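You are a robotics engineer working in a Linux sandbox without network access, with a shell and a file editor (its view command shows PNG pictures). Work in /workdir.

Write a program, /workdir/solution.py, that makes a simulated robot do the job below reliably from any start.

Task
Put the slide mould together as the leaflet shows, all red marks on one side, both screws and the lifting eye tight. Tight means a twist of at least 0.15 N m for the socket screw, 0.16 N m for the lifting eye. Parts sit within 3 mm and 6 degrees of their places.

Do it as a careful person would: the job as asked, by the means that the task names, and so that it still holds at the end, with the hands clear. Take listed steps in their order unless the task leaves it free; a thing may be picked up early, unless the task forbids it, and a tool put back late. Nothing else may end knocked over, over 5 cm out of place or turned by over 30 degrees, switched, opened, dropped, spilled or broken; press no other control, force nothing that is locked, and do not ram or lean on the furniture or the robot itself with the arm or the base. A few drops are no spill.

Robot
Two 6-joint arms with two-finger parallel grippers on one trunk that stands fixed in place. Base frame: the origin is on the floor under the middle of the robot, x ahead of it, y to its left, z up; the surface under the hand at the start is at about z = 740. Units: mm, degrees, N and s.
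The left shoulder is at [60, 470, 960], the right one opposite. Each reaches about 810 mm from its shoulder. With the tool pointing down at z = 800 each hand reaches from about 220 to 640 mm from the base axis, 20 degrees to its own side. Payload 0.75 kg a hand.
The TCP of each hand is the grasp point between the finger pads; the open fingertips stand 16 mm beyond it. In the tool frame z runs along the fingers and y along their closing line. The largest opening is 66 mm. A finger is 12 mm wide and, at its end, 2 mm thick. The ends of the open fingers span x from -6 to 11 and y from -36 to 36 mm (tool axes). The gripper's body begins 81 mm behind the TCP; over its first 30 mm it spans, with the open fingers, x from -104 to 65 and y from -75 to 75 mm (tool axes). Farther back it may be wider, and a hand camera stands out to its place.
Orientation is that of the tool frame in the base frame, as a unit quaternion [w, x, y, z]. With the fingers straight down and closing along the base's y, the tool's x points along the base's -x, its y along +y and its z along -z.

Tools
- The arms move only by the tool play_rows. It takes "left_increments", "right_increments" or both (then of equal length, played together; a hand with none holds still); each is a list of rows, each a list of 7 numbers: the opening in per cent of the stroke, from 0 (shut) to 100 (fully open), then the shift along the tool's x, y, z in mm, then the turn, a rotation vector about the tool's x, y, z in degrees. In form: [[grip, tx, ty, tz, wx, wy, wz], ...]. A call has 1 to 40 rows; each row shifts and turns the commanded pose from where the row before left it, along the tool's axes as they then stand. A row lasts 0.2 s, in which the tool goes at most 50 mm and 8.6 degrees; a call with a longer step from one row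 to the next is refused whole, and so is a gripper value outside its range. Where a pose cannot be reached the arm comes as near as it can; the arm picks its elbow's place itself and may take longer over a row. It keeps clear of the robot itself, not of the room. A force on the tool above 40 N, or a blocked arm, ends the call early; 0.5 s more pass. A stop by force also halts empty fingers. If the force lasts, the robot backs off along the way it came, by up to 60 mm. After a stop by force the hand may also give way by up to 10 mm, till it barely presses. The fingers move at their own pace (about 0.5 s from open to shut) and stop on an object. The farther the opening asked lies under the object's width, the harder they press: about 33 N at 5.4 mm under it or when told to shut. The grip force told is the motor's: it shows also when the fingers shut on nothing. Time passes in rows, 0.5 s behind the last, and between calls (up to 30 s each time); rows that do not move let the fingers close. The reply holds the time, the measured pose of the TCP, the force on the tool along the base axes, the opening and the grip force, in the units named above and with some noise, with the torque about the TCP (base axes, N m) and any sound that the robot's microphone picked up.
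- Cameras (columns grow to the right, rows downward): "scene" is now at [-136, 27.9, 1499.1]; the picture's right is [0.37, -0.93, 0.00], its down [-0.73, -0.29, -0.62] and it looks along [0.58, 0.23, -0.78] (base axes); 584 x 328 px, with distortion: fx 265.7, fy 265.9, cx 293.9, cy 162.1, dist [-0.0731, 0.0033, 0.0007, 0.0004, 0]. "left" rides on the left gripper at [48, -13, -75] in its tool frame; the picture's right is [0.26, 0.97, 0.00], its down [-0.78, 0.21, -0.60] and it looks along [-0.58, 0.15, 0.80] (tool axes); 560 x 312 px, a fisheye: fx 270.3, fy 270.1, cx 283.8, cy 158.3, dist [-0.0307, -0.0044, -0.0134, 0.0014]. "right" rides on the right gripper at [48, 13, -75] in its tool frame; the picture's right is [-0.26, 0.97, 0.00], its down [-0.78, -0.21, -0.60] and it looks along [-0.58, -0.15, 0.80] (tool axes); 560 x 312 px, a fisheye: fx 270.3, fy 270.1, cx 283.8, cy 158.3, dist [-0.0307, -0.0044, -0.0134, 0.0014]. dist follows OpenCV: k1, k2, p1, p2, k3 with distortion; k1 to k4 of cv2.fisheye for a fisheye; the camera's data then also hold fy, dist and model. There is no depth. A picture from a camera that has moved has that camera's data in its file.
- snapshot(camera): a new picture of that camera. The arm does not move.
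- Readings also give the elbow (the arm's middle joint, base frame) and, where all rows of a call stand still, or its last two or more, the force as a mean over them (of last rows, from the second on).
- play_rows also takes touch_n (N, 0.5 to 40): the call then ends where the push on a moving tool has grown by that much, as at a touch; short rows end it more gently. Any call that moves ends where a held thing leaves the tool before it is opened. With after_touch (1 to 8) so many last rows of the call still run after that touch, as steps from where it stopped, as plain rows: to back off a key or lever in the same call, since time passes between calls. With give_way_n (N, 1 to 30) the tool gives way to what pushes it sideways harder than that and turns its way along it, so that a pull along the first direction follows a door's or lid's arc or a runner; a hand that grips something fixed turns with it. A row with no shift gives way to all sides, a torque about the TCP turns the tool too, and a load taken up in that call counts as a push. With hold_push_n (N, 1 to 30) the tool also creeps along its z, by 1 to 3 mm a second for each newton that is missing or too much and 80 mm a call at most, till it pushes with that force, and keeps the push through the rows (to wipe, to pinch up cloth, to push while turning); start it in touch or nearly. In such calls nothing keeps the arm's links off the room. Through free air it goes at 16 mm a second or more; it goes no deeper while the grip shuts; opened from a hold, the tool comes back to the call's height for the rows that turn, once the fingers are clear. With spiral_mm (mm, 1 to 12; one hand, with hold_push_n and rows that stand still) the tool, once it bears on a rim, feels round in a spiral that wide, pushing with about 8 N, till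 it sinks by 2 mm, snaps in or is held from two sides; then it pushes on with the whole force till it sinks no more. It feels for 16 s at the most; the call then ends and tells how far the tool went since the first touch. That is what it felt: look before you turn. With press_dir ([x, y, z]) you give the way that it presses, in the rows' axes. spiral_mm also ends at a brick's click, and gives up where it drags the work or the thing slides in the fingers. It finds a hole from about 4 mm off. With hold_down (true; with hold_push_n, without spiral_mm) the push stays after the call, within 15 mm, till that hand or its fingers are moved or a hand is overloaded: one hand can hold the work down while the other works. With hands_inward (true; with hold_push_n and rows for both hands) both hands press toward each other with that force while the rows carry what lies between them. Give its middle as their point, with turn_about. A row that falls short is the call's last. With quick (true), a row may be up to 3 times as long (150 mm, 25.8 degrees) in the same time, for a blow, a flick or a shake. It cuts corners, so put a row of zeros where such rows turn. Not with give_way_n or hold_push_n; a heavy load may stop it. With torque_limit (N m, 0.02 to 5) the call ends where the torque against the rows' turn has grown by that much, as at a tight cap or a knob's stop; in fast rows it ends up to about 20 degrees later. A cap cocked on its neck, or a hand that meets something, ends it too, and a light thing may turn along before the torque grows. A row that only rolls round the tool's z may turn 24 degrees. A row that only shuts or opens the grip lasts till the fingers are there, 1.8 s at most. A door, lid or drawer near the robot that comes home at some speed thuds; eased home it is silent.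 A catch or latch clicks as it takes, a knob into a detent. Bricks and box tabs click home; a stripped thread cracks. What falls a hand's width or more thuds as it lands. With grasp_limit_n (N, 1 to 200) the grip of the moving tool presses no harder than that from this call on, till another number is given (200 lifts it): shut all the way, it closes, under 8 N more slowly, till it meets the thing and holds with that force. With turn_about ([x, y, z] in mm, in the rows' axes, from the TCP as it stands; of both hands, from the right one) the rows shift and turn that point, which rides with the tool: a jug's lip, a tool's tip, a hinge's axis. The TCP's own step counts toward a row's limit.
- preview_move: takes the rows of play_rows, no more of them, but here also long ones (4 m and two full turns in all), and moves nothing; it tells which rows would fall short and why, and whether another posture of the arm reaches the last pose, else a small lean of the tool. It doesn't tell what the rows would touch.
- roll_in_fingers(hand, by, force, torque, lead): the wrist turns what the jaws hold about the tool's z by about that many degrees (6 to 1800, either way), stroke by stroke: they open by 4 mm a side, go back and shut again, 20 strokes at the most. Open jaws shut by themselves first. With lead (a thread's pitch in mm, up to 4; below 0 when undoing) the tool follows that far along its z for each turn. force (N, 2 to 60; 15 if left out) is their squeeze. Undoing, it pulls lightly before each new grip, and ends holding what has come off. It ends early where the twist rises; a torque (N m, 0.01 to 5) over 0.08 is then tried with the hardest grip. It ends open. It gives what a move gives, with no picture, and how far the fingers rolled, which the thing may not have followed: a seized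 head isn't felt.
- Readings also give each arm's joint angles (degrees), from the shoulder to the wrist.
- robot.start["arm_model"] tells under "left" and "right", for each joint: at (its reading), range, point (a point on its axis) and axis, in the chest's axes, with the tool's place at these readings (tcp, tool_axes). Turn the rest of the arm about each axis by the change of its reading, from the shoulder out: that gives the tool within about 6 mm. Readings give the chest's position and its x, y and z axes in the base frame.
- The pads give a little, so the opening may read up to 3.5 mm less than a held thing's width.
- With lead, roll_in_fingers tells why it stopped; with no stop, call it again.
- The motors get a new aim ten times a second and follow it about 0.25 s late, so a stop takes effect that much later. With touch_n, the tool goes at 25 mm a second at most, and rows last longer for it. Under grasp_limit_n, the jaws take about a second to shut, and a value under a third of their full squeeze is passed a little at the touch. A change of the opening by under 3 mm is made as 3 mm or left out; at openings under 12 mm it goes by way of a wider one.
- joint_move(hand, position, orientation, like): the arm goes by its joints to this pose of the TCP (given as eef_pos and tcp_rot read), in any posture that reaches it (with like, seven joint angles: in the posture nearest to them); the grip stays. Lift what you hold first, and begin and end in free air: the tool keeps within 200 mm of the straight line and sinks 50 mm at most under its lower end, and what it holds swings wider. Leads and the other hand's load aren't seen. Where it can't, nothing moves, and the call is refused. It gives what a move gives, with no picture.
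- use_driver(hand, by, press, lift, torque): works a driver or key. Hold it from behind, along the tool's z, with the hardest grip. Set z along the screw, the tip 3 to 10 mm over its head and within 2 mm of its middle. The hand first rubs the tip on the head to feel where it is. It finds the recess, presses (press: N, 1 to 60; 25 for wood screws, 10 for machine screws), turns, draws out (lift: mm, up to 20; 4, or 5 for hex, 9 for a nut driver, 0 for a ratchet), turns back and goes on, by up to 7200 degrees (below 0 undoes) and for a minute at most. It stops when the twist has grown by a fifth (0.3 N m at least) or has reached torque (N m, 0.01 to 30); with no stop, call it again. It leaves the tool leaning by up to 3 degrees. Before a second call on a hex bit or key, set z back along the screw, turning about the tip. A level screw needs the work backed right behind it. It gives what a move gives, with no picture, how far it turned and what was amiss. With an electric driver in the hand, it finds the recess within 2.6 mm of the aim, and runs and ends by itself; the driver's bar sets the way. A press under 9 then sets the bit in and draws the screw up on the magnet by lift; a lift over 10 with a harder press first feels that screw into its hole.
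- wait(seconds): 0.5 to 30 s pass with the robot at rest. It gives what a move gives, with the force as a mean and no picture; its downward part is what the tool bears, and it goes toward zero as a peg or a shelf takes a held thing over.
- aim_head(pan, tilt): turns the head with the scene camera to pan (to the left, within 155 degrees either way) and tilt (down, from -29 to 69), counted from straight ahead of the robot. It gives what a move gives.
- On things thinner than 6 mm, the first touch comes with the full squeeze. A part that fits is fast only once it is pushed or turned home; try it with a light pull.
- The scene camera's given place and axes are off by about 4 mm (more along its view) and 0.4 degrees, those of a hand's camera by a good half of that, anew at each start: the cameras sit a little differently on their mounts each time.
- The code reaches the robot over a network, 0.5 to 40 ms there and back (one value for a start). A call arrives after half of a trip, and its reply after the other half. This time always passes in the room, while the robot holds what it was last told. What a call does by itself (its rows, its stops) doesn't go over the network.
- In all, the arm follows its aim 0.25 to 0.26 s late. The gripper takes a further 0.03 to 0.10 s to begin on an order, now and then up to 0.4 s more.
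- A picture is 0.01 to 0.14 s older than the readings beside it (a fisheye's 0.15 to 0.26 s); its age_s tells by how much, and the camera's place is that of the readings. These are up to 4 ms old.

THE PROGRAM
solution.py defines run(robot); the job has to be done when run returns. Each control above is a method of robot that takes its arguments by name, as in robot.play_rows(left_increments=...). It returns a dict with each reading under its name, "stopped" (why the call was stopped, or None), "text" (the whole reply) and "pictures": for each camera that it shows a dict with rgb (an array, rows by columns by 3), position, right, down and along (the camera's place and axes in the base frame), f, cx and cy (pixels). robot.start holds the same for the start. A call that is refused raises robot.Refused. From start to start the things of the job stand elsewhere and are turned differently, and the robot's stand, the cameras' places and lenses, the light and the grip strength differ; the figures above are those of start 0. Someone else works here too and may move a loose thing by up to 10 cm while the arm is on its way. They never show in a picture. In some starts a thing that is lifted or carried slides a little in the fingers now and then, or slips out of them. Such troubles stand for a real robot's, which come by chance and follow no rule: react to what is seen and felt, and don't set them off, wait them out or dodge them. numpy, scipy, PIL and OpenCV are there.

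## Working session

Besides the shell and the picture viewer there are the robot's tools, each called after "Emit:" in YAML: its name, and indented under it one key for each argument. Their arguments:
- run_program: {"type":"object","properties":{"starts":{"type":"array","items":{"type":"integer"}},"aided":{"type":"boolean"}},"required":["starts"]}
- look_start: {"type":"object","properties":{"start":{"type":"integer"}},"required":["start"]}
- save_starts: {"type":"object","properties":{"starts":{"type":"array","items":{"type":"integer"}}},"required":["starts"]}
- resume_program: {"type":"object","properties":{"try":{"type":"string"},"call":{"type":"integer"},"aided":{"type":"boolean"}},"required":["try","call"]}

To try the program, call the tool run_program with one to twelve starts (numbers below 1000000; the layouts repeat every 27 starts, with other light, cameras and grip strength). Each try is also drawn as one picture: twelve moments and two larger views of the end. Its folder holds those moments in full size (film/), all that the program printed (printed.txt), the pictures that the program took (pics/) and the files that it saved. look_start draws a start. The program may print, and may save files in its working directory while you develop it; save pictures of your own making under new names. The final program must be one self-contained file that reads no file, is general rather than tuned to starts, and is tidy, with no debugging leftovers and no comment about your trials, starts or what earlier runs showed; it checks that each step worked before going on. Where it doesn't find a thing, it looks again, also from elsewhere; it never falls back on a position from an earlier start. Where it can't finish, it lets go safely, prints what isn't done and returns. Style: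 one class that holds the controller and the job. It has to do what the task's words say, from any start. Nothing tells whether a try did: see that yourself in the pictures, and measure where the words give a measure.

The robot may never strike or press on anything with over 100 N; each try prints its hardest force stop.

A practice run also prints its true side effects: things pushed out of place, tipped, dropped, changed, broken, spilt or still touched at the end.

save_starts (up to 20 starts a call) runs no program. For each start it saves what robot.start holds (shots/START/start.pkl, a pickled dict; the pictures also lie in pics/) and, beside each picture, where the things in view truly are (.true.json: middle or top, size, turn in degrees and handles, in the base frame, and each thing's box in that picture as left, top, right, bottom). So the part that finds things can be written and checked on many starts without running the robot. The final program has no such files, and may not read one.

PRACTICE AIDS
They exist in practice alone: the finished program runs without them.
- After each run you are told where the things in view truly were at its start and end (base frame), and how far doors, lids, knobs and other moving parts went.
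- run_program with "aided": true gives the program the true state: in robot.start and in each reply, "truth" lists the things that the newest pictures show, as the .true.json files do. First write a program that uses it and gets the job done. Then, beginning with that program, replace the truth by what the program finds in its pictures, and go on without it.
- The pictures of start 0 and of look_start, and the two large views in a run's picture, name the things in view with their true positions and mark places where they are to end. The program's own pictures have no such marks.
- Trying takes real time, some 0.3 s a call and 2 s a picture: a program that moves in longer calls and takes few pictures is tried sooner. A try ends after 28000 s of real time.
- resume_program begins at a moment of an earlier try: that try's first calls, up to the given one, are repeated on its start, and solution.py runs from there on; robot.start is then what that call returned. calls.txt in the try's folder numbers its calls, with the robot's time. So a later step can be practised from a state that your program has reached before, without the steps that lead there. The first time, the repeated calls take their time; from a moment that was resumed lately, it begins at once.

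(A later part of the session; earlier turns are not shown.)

```bash
cd /workdir; ls; wc -c src/*.py dev/g_debug.py
```

```text
dev
old
pics
runs
shots
solution.py
src
start0
v
  7093 src/a_geom.py
  8109 src/b_shapes.py
 17545 src/c_vision.py
 10895 src/d_arm.py
 30188 src/e_plan.py
 69617 src/f_job.py
  8862 dev/g_debug.py
152309 total
```

```bash
cd /workdir; head -c 29000 src/f_job.py
```

```text
# ---------------------------------------------------------------- the job

TABLE_AREA = (170, 760, -440, 660)
NUDGE = 125.0
TRIES = 20
RISKY = 45.0
OUT_OF_REACH = 'out of reach'
PITCH = 1.25
SLIPS = ([(0, 0, 0, 0, 4), (0, 0, 0, 0, 9), (7, 0, 0, 0, 6), (-7, 0, 0, 0, 6), (0, 0, 0, -5, 4), (0, 0, 0, 5, 4),
          (0, 5, 0, 0, 6), (0, -5, 0, 0, 6), (0, 0, 0, -10, 4), (0, 0, 0, 11, 4), (0, 0, 7, 0, 5), (0, 0, -7, 0, 5)]
         + [(pitch, 0, 0, 0, 6) for pitch in (15, -15, 26, -26)])
WASHER_SLIPS = [(0, 0, aside, 0, 2) for aside in (0, 2.5, -2.5, 5, -5, 7.5, -7.5)]
PECKS = [(0, 0), (0, 0), (1.4, 0), (-1.4, 0), (0, 1.4), (0, -1.4), (1.8, 1.8), (-1.8, -1.8), (1.8, -1.8), (-1.8, 1.8)]
LEANINGS = [frame(5 * Z, turn(turn(Z * way) @ X * angle)) @ frame(-5 * Z) for angle in (7, 13) for way in range(0, 360, 45)]
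ROCKING = [(ahead, aside, 0) for aside in (0, 1.5, -1.5, 3, -3) for ahead in (3.5, -3.5)]
REVERSED = flat(0, 0, 0, 180)
RUN_UP = np.array([0.45, 0.7, 0.7, 0.9, 0.9, 0.9])
SURVEY = {'left': [('base', 0, 0), ('base', 0, -70), ('base', 0, 70), ('top plate', 0, 0), ('cavity plate', -15, 0),
                   ('top plate', 15, 60)],
          'right': [('rack', 0, 0), ('rack', 0, 70), ('rack', -15, -70), ('core', -10, 0), ('base', 20, 0),
                    ('base', 20, 60)]}


def new_thing(name, on=None, place=None):
    """It stands at place on another thing, or on the table; pose is None while it is held or lost.

    goal is the seat that it is meant for. A lost part was last seen or felt at the pose last, and may have dropped into one of its homes.
    felt: it has just been felt to go into its seat. stuck: it is in its seat, but not as it should be."""
    return Record(name=name, kind=KINDS[name], shape=SHAPES[name], pose=None, on=on, place=place, seat=None, last=None,
                  goal=None, homes=[], tried=[], searches=0, turned=0.0, felt=False, stuck=False, done=False)


def square(point, half):
    return point[0] - half, point[0] + half, point[1] - half, point[1] + half


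def coloured(view, kind, pose):
    """Tells whether a picture lacks grey where a yellow or red part would be."""
    grey = sample(view, view.colours['grey'], carry(pose, kind.marks[0][0][2])[None]).mean()
    return kind.colour not in ('yellow', 'red') or grey < 0.6


def marked(view, kind, pose):
    """How much red a picture shows where a plate's mark would be."""
    return sample(view, view.colours['red'], carry(pose, kind.marks[0][2][2])[None]).mean()


def credible(kind, guess, colour):
    """Tells whether a guess shows enough of a thing's colour, or else fits its edges beyond doubt."""
    return guess.colour > colour or guess.score > kind.sure + 0.17 and not kind.name.endswith('plug')


def middle_of(thing, pose=None):
    return carry(thing.pose if pose is None else pose, thing.kind.middle)


class MouldJob:
    """Works the robot's arms and cameras, and puts the slide mould together with them."""

    def __init__(self, robot):
        self.robot, self.now = robot, robot.start
        self.arms = [new_arm('left', 1), new_arm('right', -1)]
        self.things = [new_thing(name) for name in ('base', 'top plate', 'cavity plate', 'core', 'rack', 'insert', 'bush', 'eye')]
        self.base, self.rack = self.thing('base'), self.thing('rack')
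        self.things += [new_thing(name, self.rack, frame(place)) for name, place in RACKED]
        self.wall = np.zeros((len(MAP_X), len(MAP_Y)))
        self.offside = self.clutter = self.wall > 0
        self.area, self.scene, self.calibrated, self.ready = TABLE_AREA, None, False, False

    # ------------------------------------------------------------ readings and moves

    def call(self, tool, **options):
        reply = getattr(self.robot, tool)(**options)
        if 'time_s' in reply:
            self.now = reply
        self.record(tool, options, reply)  #D
        return reply

    def reading(self, arm, name):
        return self.now[f'{arm.name}_{name}']

    def told_pose(self, arm):
        return pose_of(self.reading(arm, 'eef_pos'), self.reading(arm, 'tcp_rot'))

    def joints(self, arm):
        """The joint angles as read; the tool's pose tells them more finely than their own readings."""
        joints, spare = solve(arm.told, self.told_pose(arm))
        return joints if spare > 0.5 else np.delete(self.reading(arm, 'joint angles'), 2)

    def tool(self, arm):
        """Where the tool truly is."""
        return pose_at(arm, self.joints(arm) + arm.zeros)

    def move_joints(self, arm, aim):
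        """Takes the command straight to joint angles. Gives why it was stopped, or None."""
        pose = pose_at(arm.told, aim)
        position, orientation = pose[:3, 3].round(1), np.roll(Rotation.from_matrix(pose[:3, :3]).as_quat(), 1).round(3)
        stop = self.call('joint_move', hand=arm.name, position=position.tolist(), orientation=orientation.tolist(),
                         like=np.insert(aim, 2, 0).tolist())['stopped']
        arm.aim, arm.command = None if stop else aim, pose_of(position, orientation)
        return stop

    def sync(self, arm):
        """Sets the command, which is no longer known after a stop, to a pose at which the arm stays where it is."""
        joints, arm.aim = self.joints(arm), None
        try:
            self.move_joints(arm, joints - lag_at(arm, joints, np.zeros(6)))
        except self.robot.Refused:
            arm.aim = None
            self.log('  sync refused')  #D
        if arm.aim is None:
            arm.aim, arm.command = self.joints(arm), self.told_pose(arm)

    def after_stop(self, arm, stop):
        for other in self.arms:
            other.aim = None
        self.sync(arm)
        if arm.part and 'left the tool' in str(stop):
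            self.miss(arm)

    def steer(self, arm, aim):
        """Takes the command a short way by the joints, which is more exact than by rows."""
        try:
            stop = self.move_joints(arm, aim)
        except self.robot.Refused:
            self.log('  steer refused')  #D
            self.play(arm, [aim])
        else:
            if stop:
                self.after_stop(arm, stop)

    def play(self, arm, aims=(), still=0, **options):
        """Takes the command through joint angles, then holds it for some rows. Gives why it was stopped, or None.

        The robot rounds rows to tenths, so each row makes up for the rounding of the one before."""
        if arm.aim is None:
            self.sync(arm)
        steps = []
        for joints in aims:
            start, end = arm.command, pose_at(arm.told, joints)
            step = step_between(start, end)
            count = int(max(np.linalg.norm(step[:3]) / 48, np.linalg.norm(step[3:]) / 8.3)) + 1
            for index in range(count):
                steps.append(step_between(arm.command, between(start, end, (index + 1) / count)).round(1).tolist())
                arm.command = moved(arm.command, np.array(steps[-1]))
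        rows = [[100 * arm.opening / STROKE, *step] for step in steps + [[0] * 6] * still]
        aim, arm.aim = [arm.aim, *aims][-1], None
        for first in range(0, len(rows), 40):
            reply = self.call('play_rows', **{f'{arm.name}_increments': rows[first:first + 40]}, **options)
            stop = reply['stopped'] or (OUT_OF_REACH if OUT_OF_REACH in reply['text'] else None)
            if stop or 'hold_push_n' in options:
                self.after_stop(arm, stop)
                return stop
        arm.aim = aim
        return None

    def ahead_of_lag(self, arm, path):
        """The commands that take the arm through true joint angles, and how far each joint runs one way at the end."""
        if arm.aim is None:
            self.sync(arm)
        here = self.joints(arm)
        lag, run, aims = here - arm.aim, np.zeros(6), []
        for joints in path - arm.zeros:
            change = joints - here
            run = np.where(change * run >= 0, run + change, change)
            lag = lag + (lag_at(arm, joints, change) - lag) * (1 - np.exp(-np.abs(change) / 0.2))
            aims.append(joints - lag)
            here = joints
        return aims, run

    def glide(self, arm, path, free=True, **options):
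        """Takes the arm through true joint angles. In free air it learns its lag, and must get there."""
        goal = pose_at(arm, path[-1])
        if arm.load and arm.load.mass > 0.5:
            eased = spare_shoulder(arm, self.joints(arm) + arm.zeros, path)
            gaps = [clearance(arm, self.room(), np.array([pose_at(arm, joints) for joints in way]), bulk(arm)) for way in (path, eased)]
            if free and (gaps[1] < np.minimum(0, gaps[0] - 6)).any():
                raise RuntimeError(f'the {arm.part.name} is too heavy to be carried there')
            path = eased
        aims, run = self.ahead_of_lag(arm, path)
        arm.parked = False
        stop = self.play(arm, aims, **options)
        self.note_lag(arm, path[-1] - arm.zeros, run, free and not stop)  #D
        if free and stop and (stop != OUT_OF_REACH or np.linalg.norm((self.tool(arm) - goal)[:3, 3]) > 12):
            raise RuntimeError(f'the {arm.name} arm did not get there: {stop}')
        if free and not stop:
            learn_lag(arm, path[-1] - arm.zeros, run, self.joints(arm) - arm.aim)
        return stop

    def sink(self, arm, level, lag=None):
        """Goes on straight down to a level, with the lag that the joints have had on the way down, or have now."""
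        start, lag = self.tool(arm), self.joints(arm) - arm.aim if lag is None else lag
        self.steer(arm, joint_path(arm, [raised(start, level - start[2, 3])])[0] - arm.zeros - lag)

    def line(self, arm, pose, step=15, **options):
        return self.glide(arm, joint_path(arm, straight(arm, self.tool(arm), pose, step)), **options)

    def rise(self, arm, height):
        """Goes straight up, slowly at first."""
        start = self.tool(arm)
        self.line(arm, raised(start, 10), 4, free=False)
        self.line(arm, raised(start, height), 8)

    def travel(self, arm, pose):
        """Takes the tool to a pose, over all that stands in its way, with the other arm parked."""
        for other in self.arms:
            if other is not arm:
                self.park(other)
        self.glide(arm, way_to(arm, self.room(), self.tool(arm), pose))

    def park(self, arm):
        if not arm.parked:
            self.glide(arm, way_to(arm, self.room(), self.tool(arm), arm.park))
            arm.parked = True

    def grip(self, arm, opening):
        """Moves the fingers, and gives the opening that they come to."""
        arm.opening = opening
        for _ in range(3):
            if not self.play(arm, still=3):
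                break
        return self.reading(arm, 'opening')

    def pinch(self, arm):
        """Shuts the fingers while their tips press lightly on what a thin part lies on."""
        rows = [[100 * arm.opening / STROKE] + [0] * 6] * 6 + [[0] * 7] * 5
        self.call('play_rows', **{f'{arm.name}_increments': rows}, hold_push_n=6, press_dir=self.down(arm))
        arm.aim = None
        return self.grip(arm, 0)

    def down(self, arm):
        """Straight down, in the tool's axes."""
        return (-self.told_pose(arm)[2, :3]).tolist()

    def seek(self, arm, force):
        """Feels for a hole in a spiral, pressing straight down."""
        self.play(arm, still=10, hold_push_n=force, spiral_mm=4, press_dir=self.down(arm))

    # ------------------------------------------------------------ what stands where

    def thing(self, name):
        return next(thing for thing in self.things if thing.name == name)

    def riders(self, thing):
        return [other for other in self.things if other.on is thing]

    def standing(self, but=None):
        """The things whose places are known, leaving out one and what it carries."""
        return [thing for thing in self.things
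                if thing.pose is not None and (but is None or (thing is not but and thing.on is not but))]

    def room(self, but=None):
        return new_room(self.standing(but), self.wall, self.clutter)

    def settle(self, thing, pose):
        """Notes where a thing is, and with it all that it carries. None: its place isn't known."""
        if pose is not None and thing.kind.large and thing.on is None:
            pose = flat(*pose[:2, 3], TABLE, yaw_of(pose))
        thing.pose = pose
        for rider in self.riders(thing):
            rider.pose = None if pose is None else pose @ rider.place

    def lodge(self, part, home):
        """Notes that a part stands at a place on another thing."""
        part.on, part.place, part.seat = home.on, home.place, home.seat
        self.settle(part, home.on.pose @ home.place)

    def uproot(self, thing):
        """Notes that a thing is no longer where it was."""
        thing.last = thing.pose
        thing.homes = [Record(on=thing.on, place=thing.place, seat=thing.seat)] if thing.on else []
        thing.on = thing.seat = None
        self.settle(thing, None)

    def miss(self, arm):
        """Notes that the held part has gone."""
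        part, arm.part, arm.load = arm.part, None, None
        part.last = self.tool(arm) @ arm.hold
        raise RuntimeError(f'the {part.name} slipped out of the fingers')

    # ------------------------------------------------------------ looking

    def look(self, arm):
        """A picture from a hand's camera. The first ones tell, by the fingers, how the camera is mounted."""
        self.call('wait', seconds=0.5)
        view = new_view(self.call('snapshot', camera=arm.name)['pictures'][arm.name])
        arm.opening_read = self.reading(arm, 'opening')
        if len(arm.mounts) < 6 and not arm.part:
            told = view.pose = inverse(self.told_pose(arm)) @ view.pose
            fingers = new_body(finger_shape(arm.opening_read), np.eye(4))
            found = fit(view, [fingers], told, (2, 2, 3.5, 0.25, 0.25, 0.25), 6)
            arm.mounts.append((found.score, step_between(found.pose, told)))
            best = max(score for score, _ in arm.mounts)
            arm.mount = moved(told, np.median([step for score, step in arm.mounts if score > best - 0.08], 0))
            self.log('mount', arm.name, found.score, arm.mounts[-1][1])  #D
        arm.view = view
        self.note_view(arm, view)  #D
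        return aimed(arm, self.tool(arm), arm.opening_read)

    def look_at(self, arms, tools_of, bodies):
        """Looks at some bodies from the first safe pose, among those offered for each arm, that shows them well."""
        room, offers = self.room(), []
        for arm in arms:
            points = bulk(arm)
            for rank, tool in enumerate(tools_of(arm)):
                tool = within_reach(arm, tool)
                cost = posture_costs(arm, tool)
                if np.isfinite(cost) and clearance(arm, room, tool[None], points)[0] > (8 if self.calibrated else 40):
                    view = aimed(arm, tool, max(arm.opening, arm.opening_read if arm.part else 0))
                    others = self.near(bodies[0].pose[:3, 3]) + [body for body in bodies if not hasattr(body, 'kind')]
                    shown = sum(len(visible(view, body, others)) for body in bodies)
                    offers.append((shown, rank + 0.3 * cost + arm.parked, arm, tool))
        if not offers:
            raise RuntimeError('there is no place from which to look')
        most = max(offer[0] for offer in offers)
        _, _, arm, tool = min((offer for offer in offers if offer[0] >= 0.7 * most), key=lambda offer: offer[1])
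        self.travel(arm, tool)
        return self.look(arm)

    def look_over(self, arms, body, point, distance, rolls=(0, 80, -80)):
        """Looks at a body from well above it."""
        return self.look_at(arms, lambda arm: viewpoints(arm, point, distance, (0, -20, 20, 40, 55), rolls), [body])

    def near(self, point, but=None):
        return [thing for thing in self.standing(but)
                if np.linalg.norm(thing.pose[:2, 3] - point[:2]) < (300 if thing.kind.large else 150)]

    def measure(self, view, thing, pose, doubt, spread=None):
        """Fits a thing, with all that it carries, to a picture, starting from a pose."""
        kind, lying = thing.kind, spread is None and not thing.kind.large
        if lying:
            grazing = ramp(angle_between(view.pose[:3, 3] - pose[:3, 3], Z), 50, 70)
            spread = (5, 5, 2 * grazing, 0, 0, 0 if kind.round and abs(pose[2, 2]) > 0.9 else 10)
        elif spread is None and not view.fisheye:
            spread = (5, 5, 0 if self.calibrated else 5, 0, 0, 4)
        elif spread is None:
            spread = (5, 5, 1.5, 0.3, 0.3, 3) if self.calibrated else (12, 12, 12, 4, 4, 4)
        riders = [new_body(rider.shape, pose @ rider.place) for rider in self.riders(thing)]
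        origin = frame(middle_of(thing, pose))
        others = self.near(origin[:3, 3], thing)
        found = fit(view, [new_body(kind.shape, pose)] + riders, origin, spread, doubt, others)
        if thing.name == 'eye' and pose[2, 2] < 0.7:
            tinted = fit(view, [new_body(SHAPES['grey of the eye'], pose)], origin, spread, doubt, others, True)
            found = tinted if tinted.score > found.score - 0.15 else found
        found.pose = found.pose @ inverse(origin) @ pose
        if lying:
            found.pose[2, 3] = pose[2, 3]
        return found

    def marks(self, thing, rest):
        """The colours by which a thing shows: on the rack, those of its parts; on the base, those of its highest plate."""
        riders = self.riders(thing)
        plates = [rider for rider in riders if rider.name.endswith('plate')]
        if plates:
            plate = max(plates, key=lambda rider: rider.place[2, 3])
            return [(colour, weight, points if colour == 'any' else carry(plate.place, points))
                    for colour, weight, points in plate.kind.marks[0]]
        marks = list(thing.kind.marks[rest])
        for rider in riders if thing is self.rack else []:
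            for colour, weight, points in rider.kind.marks[0]:
                points = carry(rider.place, points)
                share = {'pin': 0.05, 'washer': 0.1, 'screw': 0.2}.get(rider.name, 0.25)
                marks.append((colour, weight * share, points[points[:, 2] > 22][:10]))
        return [mark for mark in marks if len(mark[2])]

    def grounds(self, thing, area):
        """The level places within an area on which a thing may lie: the table and, if it gets carried, the large things."""
        grounds = [new_ground(area, self.standing(thing), blind=lambda places: self.wall[cells_of(places)] > 25,
                              allowed=lambda places: (self.wall[cells_of(places)] == 0)
                              & (thing.kind.large | (places[..., 0] < 270) | ~self.offside[cells_of(places)]))]
        large = [other for other in self.standing(thing) if other.kind.decks and thing.kind.grasps and self.calibrated]
        tops = cv2.morphologyEx(heights_of(large, self.wall), cv2.MORPH_CLOSE, disc(70 if thing.kind.large else 0))
        for other, deck in [(other, deck) for other in large for deck in other.kind.decks]:
            floor, points = other.pose[2, 3] + deck, carry(other.pose, other.kind.points)
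            low, high = np.maximum(points.min(0)[:2], area[::2]), np.minimum(points.max(0)[:2], area[1::2])
            if (low < high).all() and (np.abs(tops - floor) < 1).any():
                others = [body for body in self.standing(thing)
                          if body is not other and carry(body.pose, body.kind.crown)[2] > floor + 1]
                grounds.append(new_ground((low[0], high[0], low[1], high[1]), others, floor, other.on or other,
                                          lambda places: np.abs(tops[cells_of(places)] - places[..., 2]) < 1))
        return grounds

    def guesses(self, view, thing, area, count=3):
        """Where, within an area, a picture may show a thing; the likeliest first.

        They are found by colour, by edges in a close picture, and from where the thing last was."""
        kind, found, grounds = thing.kind, [], self.grounds(thing, area)
        close = view.fisheye and bool(kind.grasps) and not kind.name.endswith('plate')
        bare = wiped(view, self.standing(thing)) if close else view
        for index, rest in enumerate(kind.rests + kind.perches):
            size, marks = np.ptp(carry(rest, kind.points), axis=0), self.marks(thing, index)
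            turns = [0] if kind.round and abs(rest[2, 2]) > 0.9 else range(0, 360, 5 if size[:2].max() > 55 else 15)
            pitch = 3 if kind.large else 1.25 if view.fisheye else 2
            perched = index >= len(kind.rests)
            for ground in grounds[perched:]:
                poses = [] if perched else spot(view, marks, ground, turns, pitch, 2 if ground.on else count)
                if close and size[2] < 30 or kind.grasps and size[2] < 31 and not ground.on:
                    poses += scan(bare, kind.shape, rest, ground, turns, 0.8 * pitch, 2 if ground.on else 4)
                if perched:
                    poses = [spins[colour_scores(view, marks, ground, spins).argmax()] for spins in (spins_of(pose, 4) for pose in poses)]
                if kind.large and thing.last is not None and not ground.on:
                    poses.append(flat(*thing.last[:2, 3], TABLE, yaw_of(thing.last)))
                for pose in poses:
                    guess = self.measure(view if thing.name == 'eye' else bare, thing, pose @ rest, 2.5 * pitch)
                    guess.colour = colour_scores(view, marks, ground, np.array([pose, guess.pose @ inverse(rest)])) @ (0.3, 0.7)
                    guess.on = ground.on
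                    found.append(guess)
        found.sort(key=lambda guess: -guess.score * (2 if view.fisheye else 1) - guess.colour)
        self.note_guesses(view, thing, found)  #D
        return found

    def adopt(self, thing, guess):
        """Notes that a thing lies where a guess has it."""
        thing.on, thing.place = guess.on, guess.on and inverse(guess.on.pose) @ guess.pose
        self.settle(thing, guess.pose)

    def track(self, view, thing, widely=True):
        """Tells whether a picture shows a thing at its known place or, widely, as far off as someone may have moved it."""
        found = self.measure(view, thing, thing.pose, 5)
        if thing.name.endswith('plate') and marked(view, thing.kind, found.pose @ REVERSED) > marked(view, thing.kind, found.pose) + 0.5:
            found = self.measure(view, thing, found.pose @ REVERSED, 5)
        found.on = None
        self.note_fit('track', view, thing, found)  #D
        if found.score < thing.kind.sure + 0.15 and widely:
            for guess in self.guesses(view, thing, square(thing.pose[:3, 3], NUDGE)):
                likely = thing.kind.grasps and not thing.name.endswith('plate') or guess.pose[:3, 0] @ thing.pose[:3, 0] > 0.5
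                if likely and guess.score > found.score + 0.05 and credible(thing.kind, guess, thing.kind.plain / 2):
                    found = guess
        if found.score > thing.kind.sure:
            self.adopt(thing, found)
        return found.score > thing.kind.sure

    def keep_up_with(self, view, arm, thing):
        """Tracks a thing in a close picture, and else in one from farther off. Tells whether the close one did."""
        if self.track(view, thing):
            return True
        if not self.track(self.look_over([arm], thing, middle_of(thing), 300), thing):
            self.uproot(thing)
            raise RuntimeError(f'the {thing.name} is not where it was')
        return False

    def leanings(self, view, part, rack):
        """Fits for a screw that leans in its wide hole, with the rack at a pose."""
        if part.name != 'screw' or part.on is not self.rack or part.place[2, 3] > 10:
            return []
        hole = min((place for name, place in RACKED if name == 'screw'), key=lambda place: abs(place[0] - part.place[0, 3]))
        return [self.measure(view, part, rack @ frame(hole) @ leaning, 3, (1, 1, 0, 3, 3, 0)) for leaning in LEANINGS]

    def sight(self, view, part):
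        """Tells whether a picture shows a part on the thing that carries it, and notes just where."""
        found = self.measure(view, part, part.pose, 3, (2, 2, 0, 0, 0, 0 if part.kind.round and part.pose[2, 2] > 0.9 else 6))
        if found.score < 0.55:
            found = max([found] + self.leanings(view, part, part.on.pose), key=lambda other: other.score + 0.1 * (other is found))
        self.note_fit('sight', view, part, found)  #D
        if found.score > 0.35:
            part.pose, part.place = found.pose, inverse(part.on.pose) @ found.pose
        return found.score > 0.35

    def inspect(self, part):
        """Looks how a part lies at its noted place on the base or the rack; tells whether it is there.

        On the bright plate a washer shows only from aside, and faintly."""
        kind, carrier, seat = part.kind, part.on, part.seat
        nominal = seat.place @ flat(0, 0, 0, yaw_of(part.place) * seat.spins) if seat else part.place
        spread = (0.7, 0.7, 4, 0, 0, 0) if kind.round else (2, 2, 4, 2, 2, 2) if kind.large else (0.7, 0.7, 4, 1, 1, 15)
        starts = [frame(height * Z) for height in (np.arange(-seat.thread, seat.entry + 5, 4.5) if seat else [0, 4])]
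        starts += [frame((4 * way, 0, 3.3), turn(-2.2 * way * Y)) for way in (-1, 1) if kind.large]
        starts += [start @ flat(0, 0, 0, yaw) for start in starts for yaw in range(30, 180, 30) if part.name == 'eye']
        point, faint = carry(part.pose, kind.crown), part.name == 'washer' and carrier is self.base
        if faint:
            spread = (1.5, 1.5, 0, 0, 0, 0)
            starts = [np.eye(4)] + [frame(aside) for radius in (2.5, 5) for aside in lifted(circle(0, 0, radius, int(2.4 * radius)), 0)]

        def offers(arm, again):
            tool = self.tool(arm)
            if faint:
                tools = viewpoints(arm, point, 160, (15, 25, 35, 5, -15, -30), (80, -80, 150, -150, 40) if again else (0, 80, -80, 150, -150))
                return [tool for tool in tools if 35 < angle_between(carry(tool, arm.mount[:3, 3]) - point, Z) < 52]
            close = [moved(tool, (*back, 0, 0, 0)) for back in ((0, 0, 0), (0, 0, -30), (40, 0, -40), (90, 0, -60))]
            far = viewpoints(arm, point, 240 if kind.large else 180, (0, -20, 20, 40), (80, -80) if again else (0, 80, -80))
            return far if again or np.linalg.norm(tool[:3, 3] - point) > 130 else close + far

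        for again in (False, True):
            view = self.look_at(self.arms, lambda arm: offers(arm, again), [part])
            part.on = None
            under = self.measure(view, carrier, carrier.pose, 3)
            part.on = carrier
            self.note_fit('under', view, carrier, under)  #D
            pose = (under.pose if under.score > 0.45 else carrier.pose) @ nominal
            fits = [self.measure(view, part, pose @ start, 1.2 if faint else 2.5, spread) for start in starts]
            if max(found.score for found in fits) < 0.5:
                fits += self.leanings(view, part, pose @ inverse(nominal))
            found = max(fits, key=lambda found: found.score - 0.003 * abs((found.pose - pose @ inverse(nominal) @ part.place)[2, 3]))
            self.note_fit('seated', view, part, found)  #D
            self.log('  lies', step_between(pose, found.pose), coloured(view, kind, found.pose))  #D
            if found.score > (0.24 if faint else kind.sure - 0.05) and coloured(view, kind, found.pose) and (found.pose - pose)[2, 3] > -9:
                part.place = nominal @ inverse(pose) @ found.pose
                self.settle(carrier, pose @ inverse(nominal))
                return True
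        return False

    def weigh_up(self, view, arm):
        """Tells whether a picture shows how the part lies in the fingers: as gripped, unless it has clearly slid since."""
        part, pivot, tool = arm.part, frame(arm.grasp.middle), view.pose @ inverse(arm.mount)
        others = [new_body(thing.shape, inverse(tool) @ thing.pose) for thing in self.near(tool[:3, 3])]
        bare = Record(**{**vars(view), 'pose': arm.mount, 'screens': view.screens[:1]})
        best = None
        for pitch, roll, aside, up, doubt in WASHER_SLIPS if part.name == 'washer' else SLIPS:
            start = pivot @ frame(axes=turn((roll, pitch, 0))) @ inverse(pivot) @ arm.gripped @ frame((aside, 0, up))
            origin = start if part.name == 'washer' else pivot
            found = fit(bare, [new_body(part.shape, start)], origin, part.kind.slack, doubt, others)
            margin = 0.04 + 0.06 * (part.name == 'eye') + 0.08 * (up > 0 and not arm.bumped)
            if best is None or found.score > best.score + margin and sum(found.seen) > min(25, 0.75 * sum(best.seen)):
                best = Record(score=found.score, pose=found.pose @ inverse(origin) @ start, seen=found.seen, slid=bool(best))
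            if bes
```

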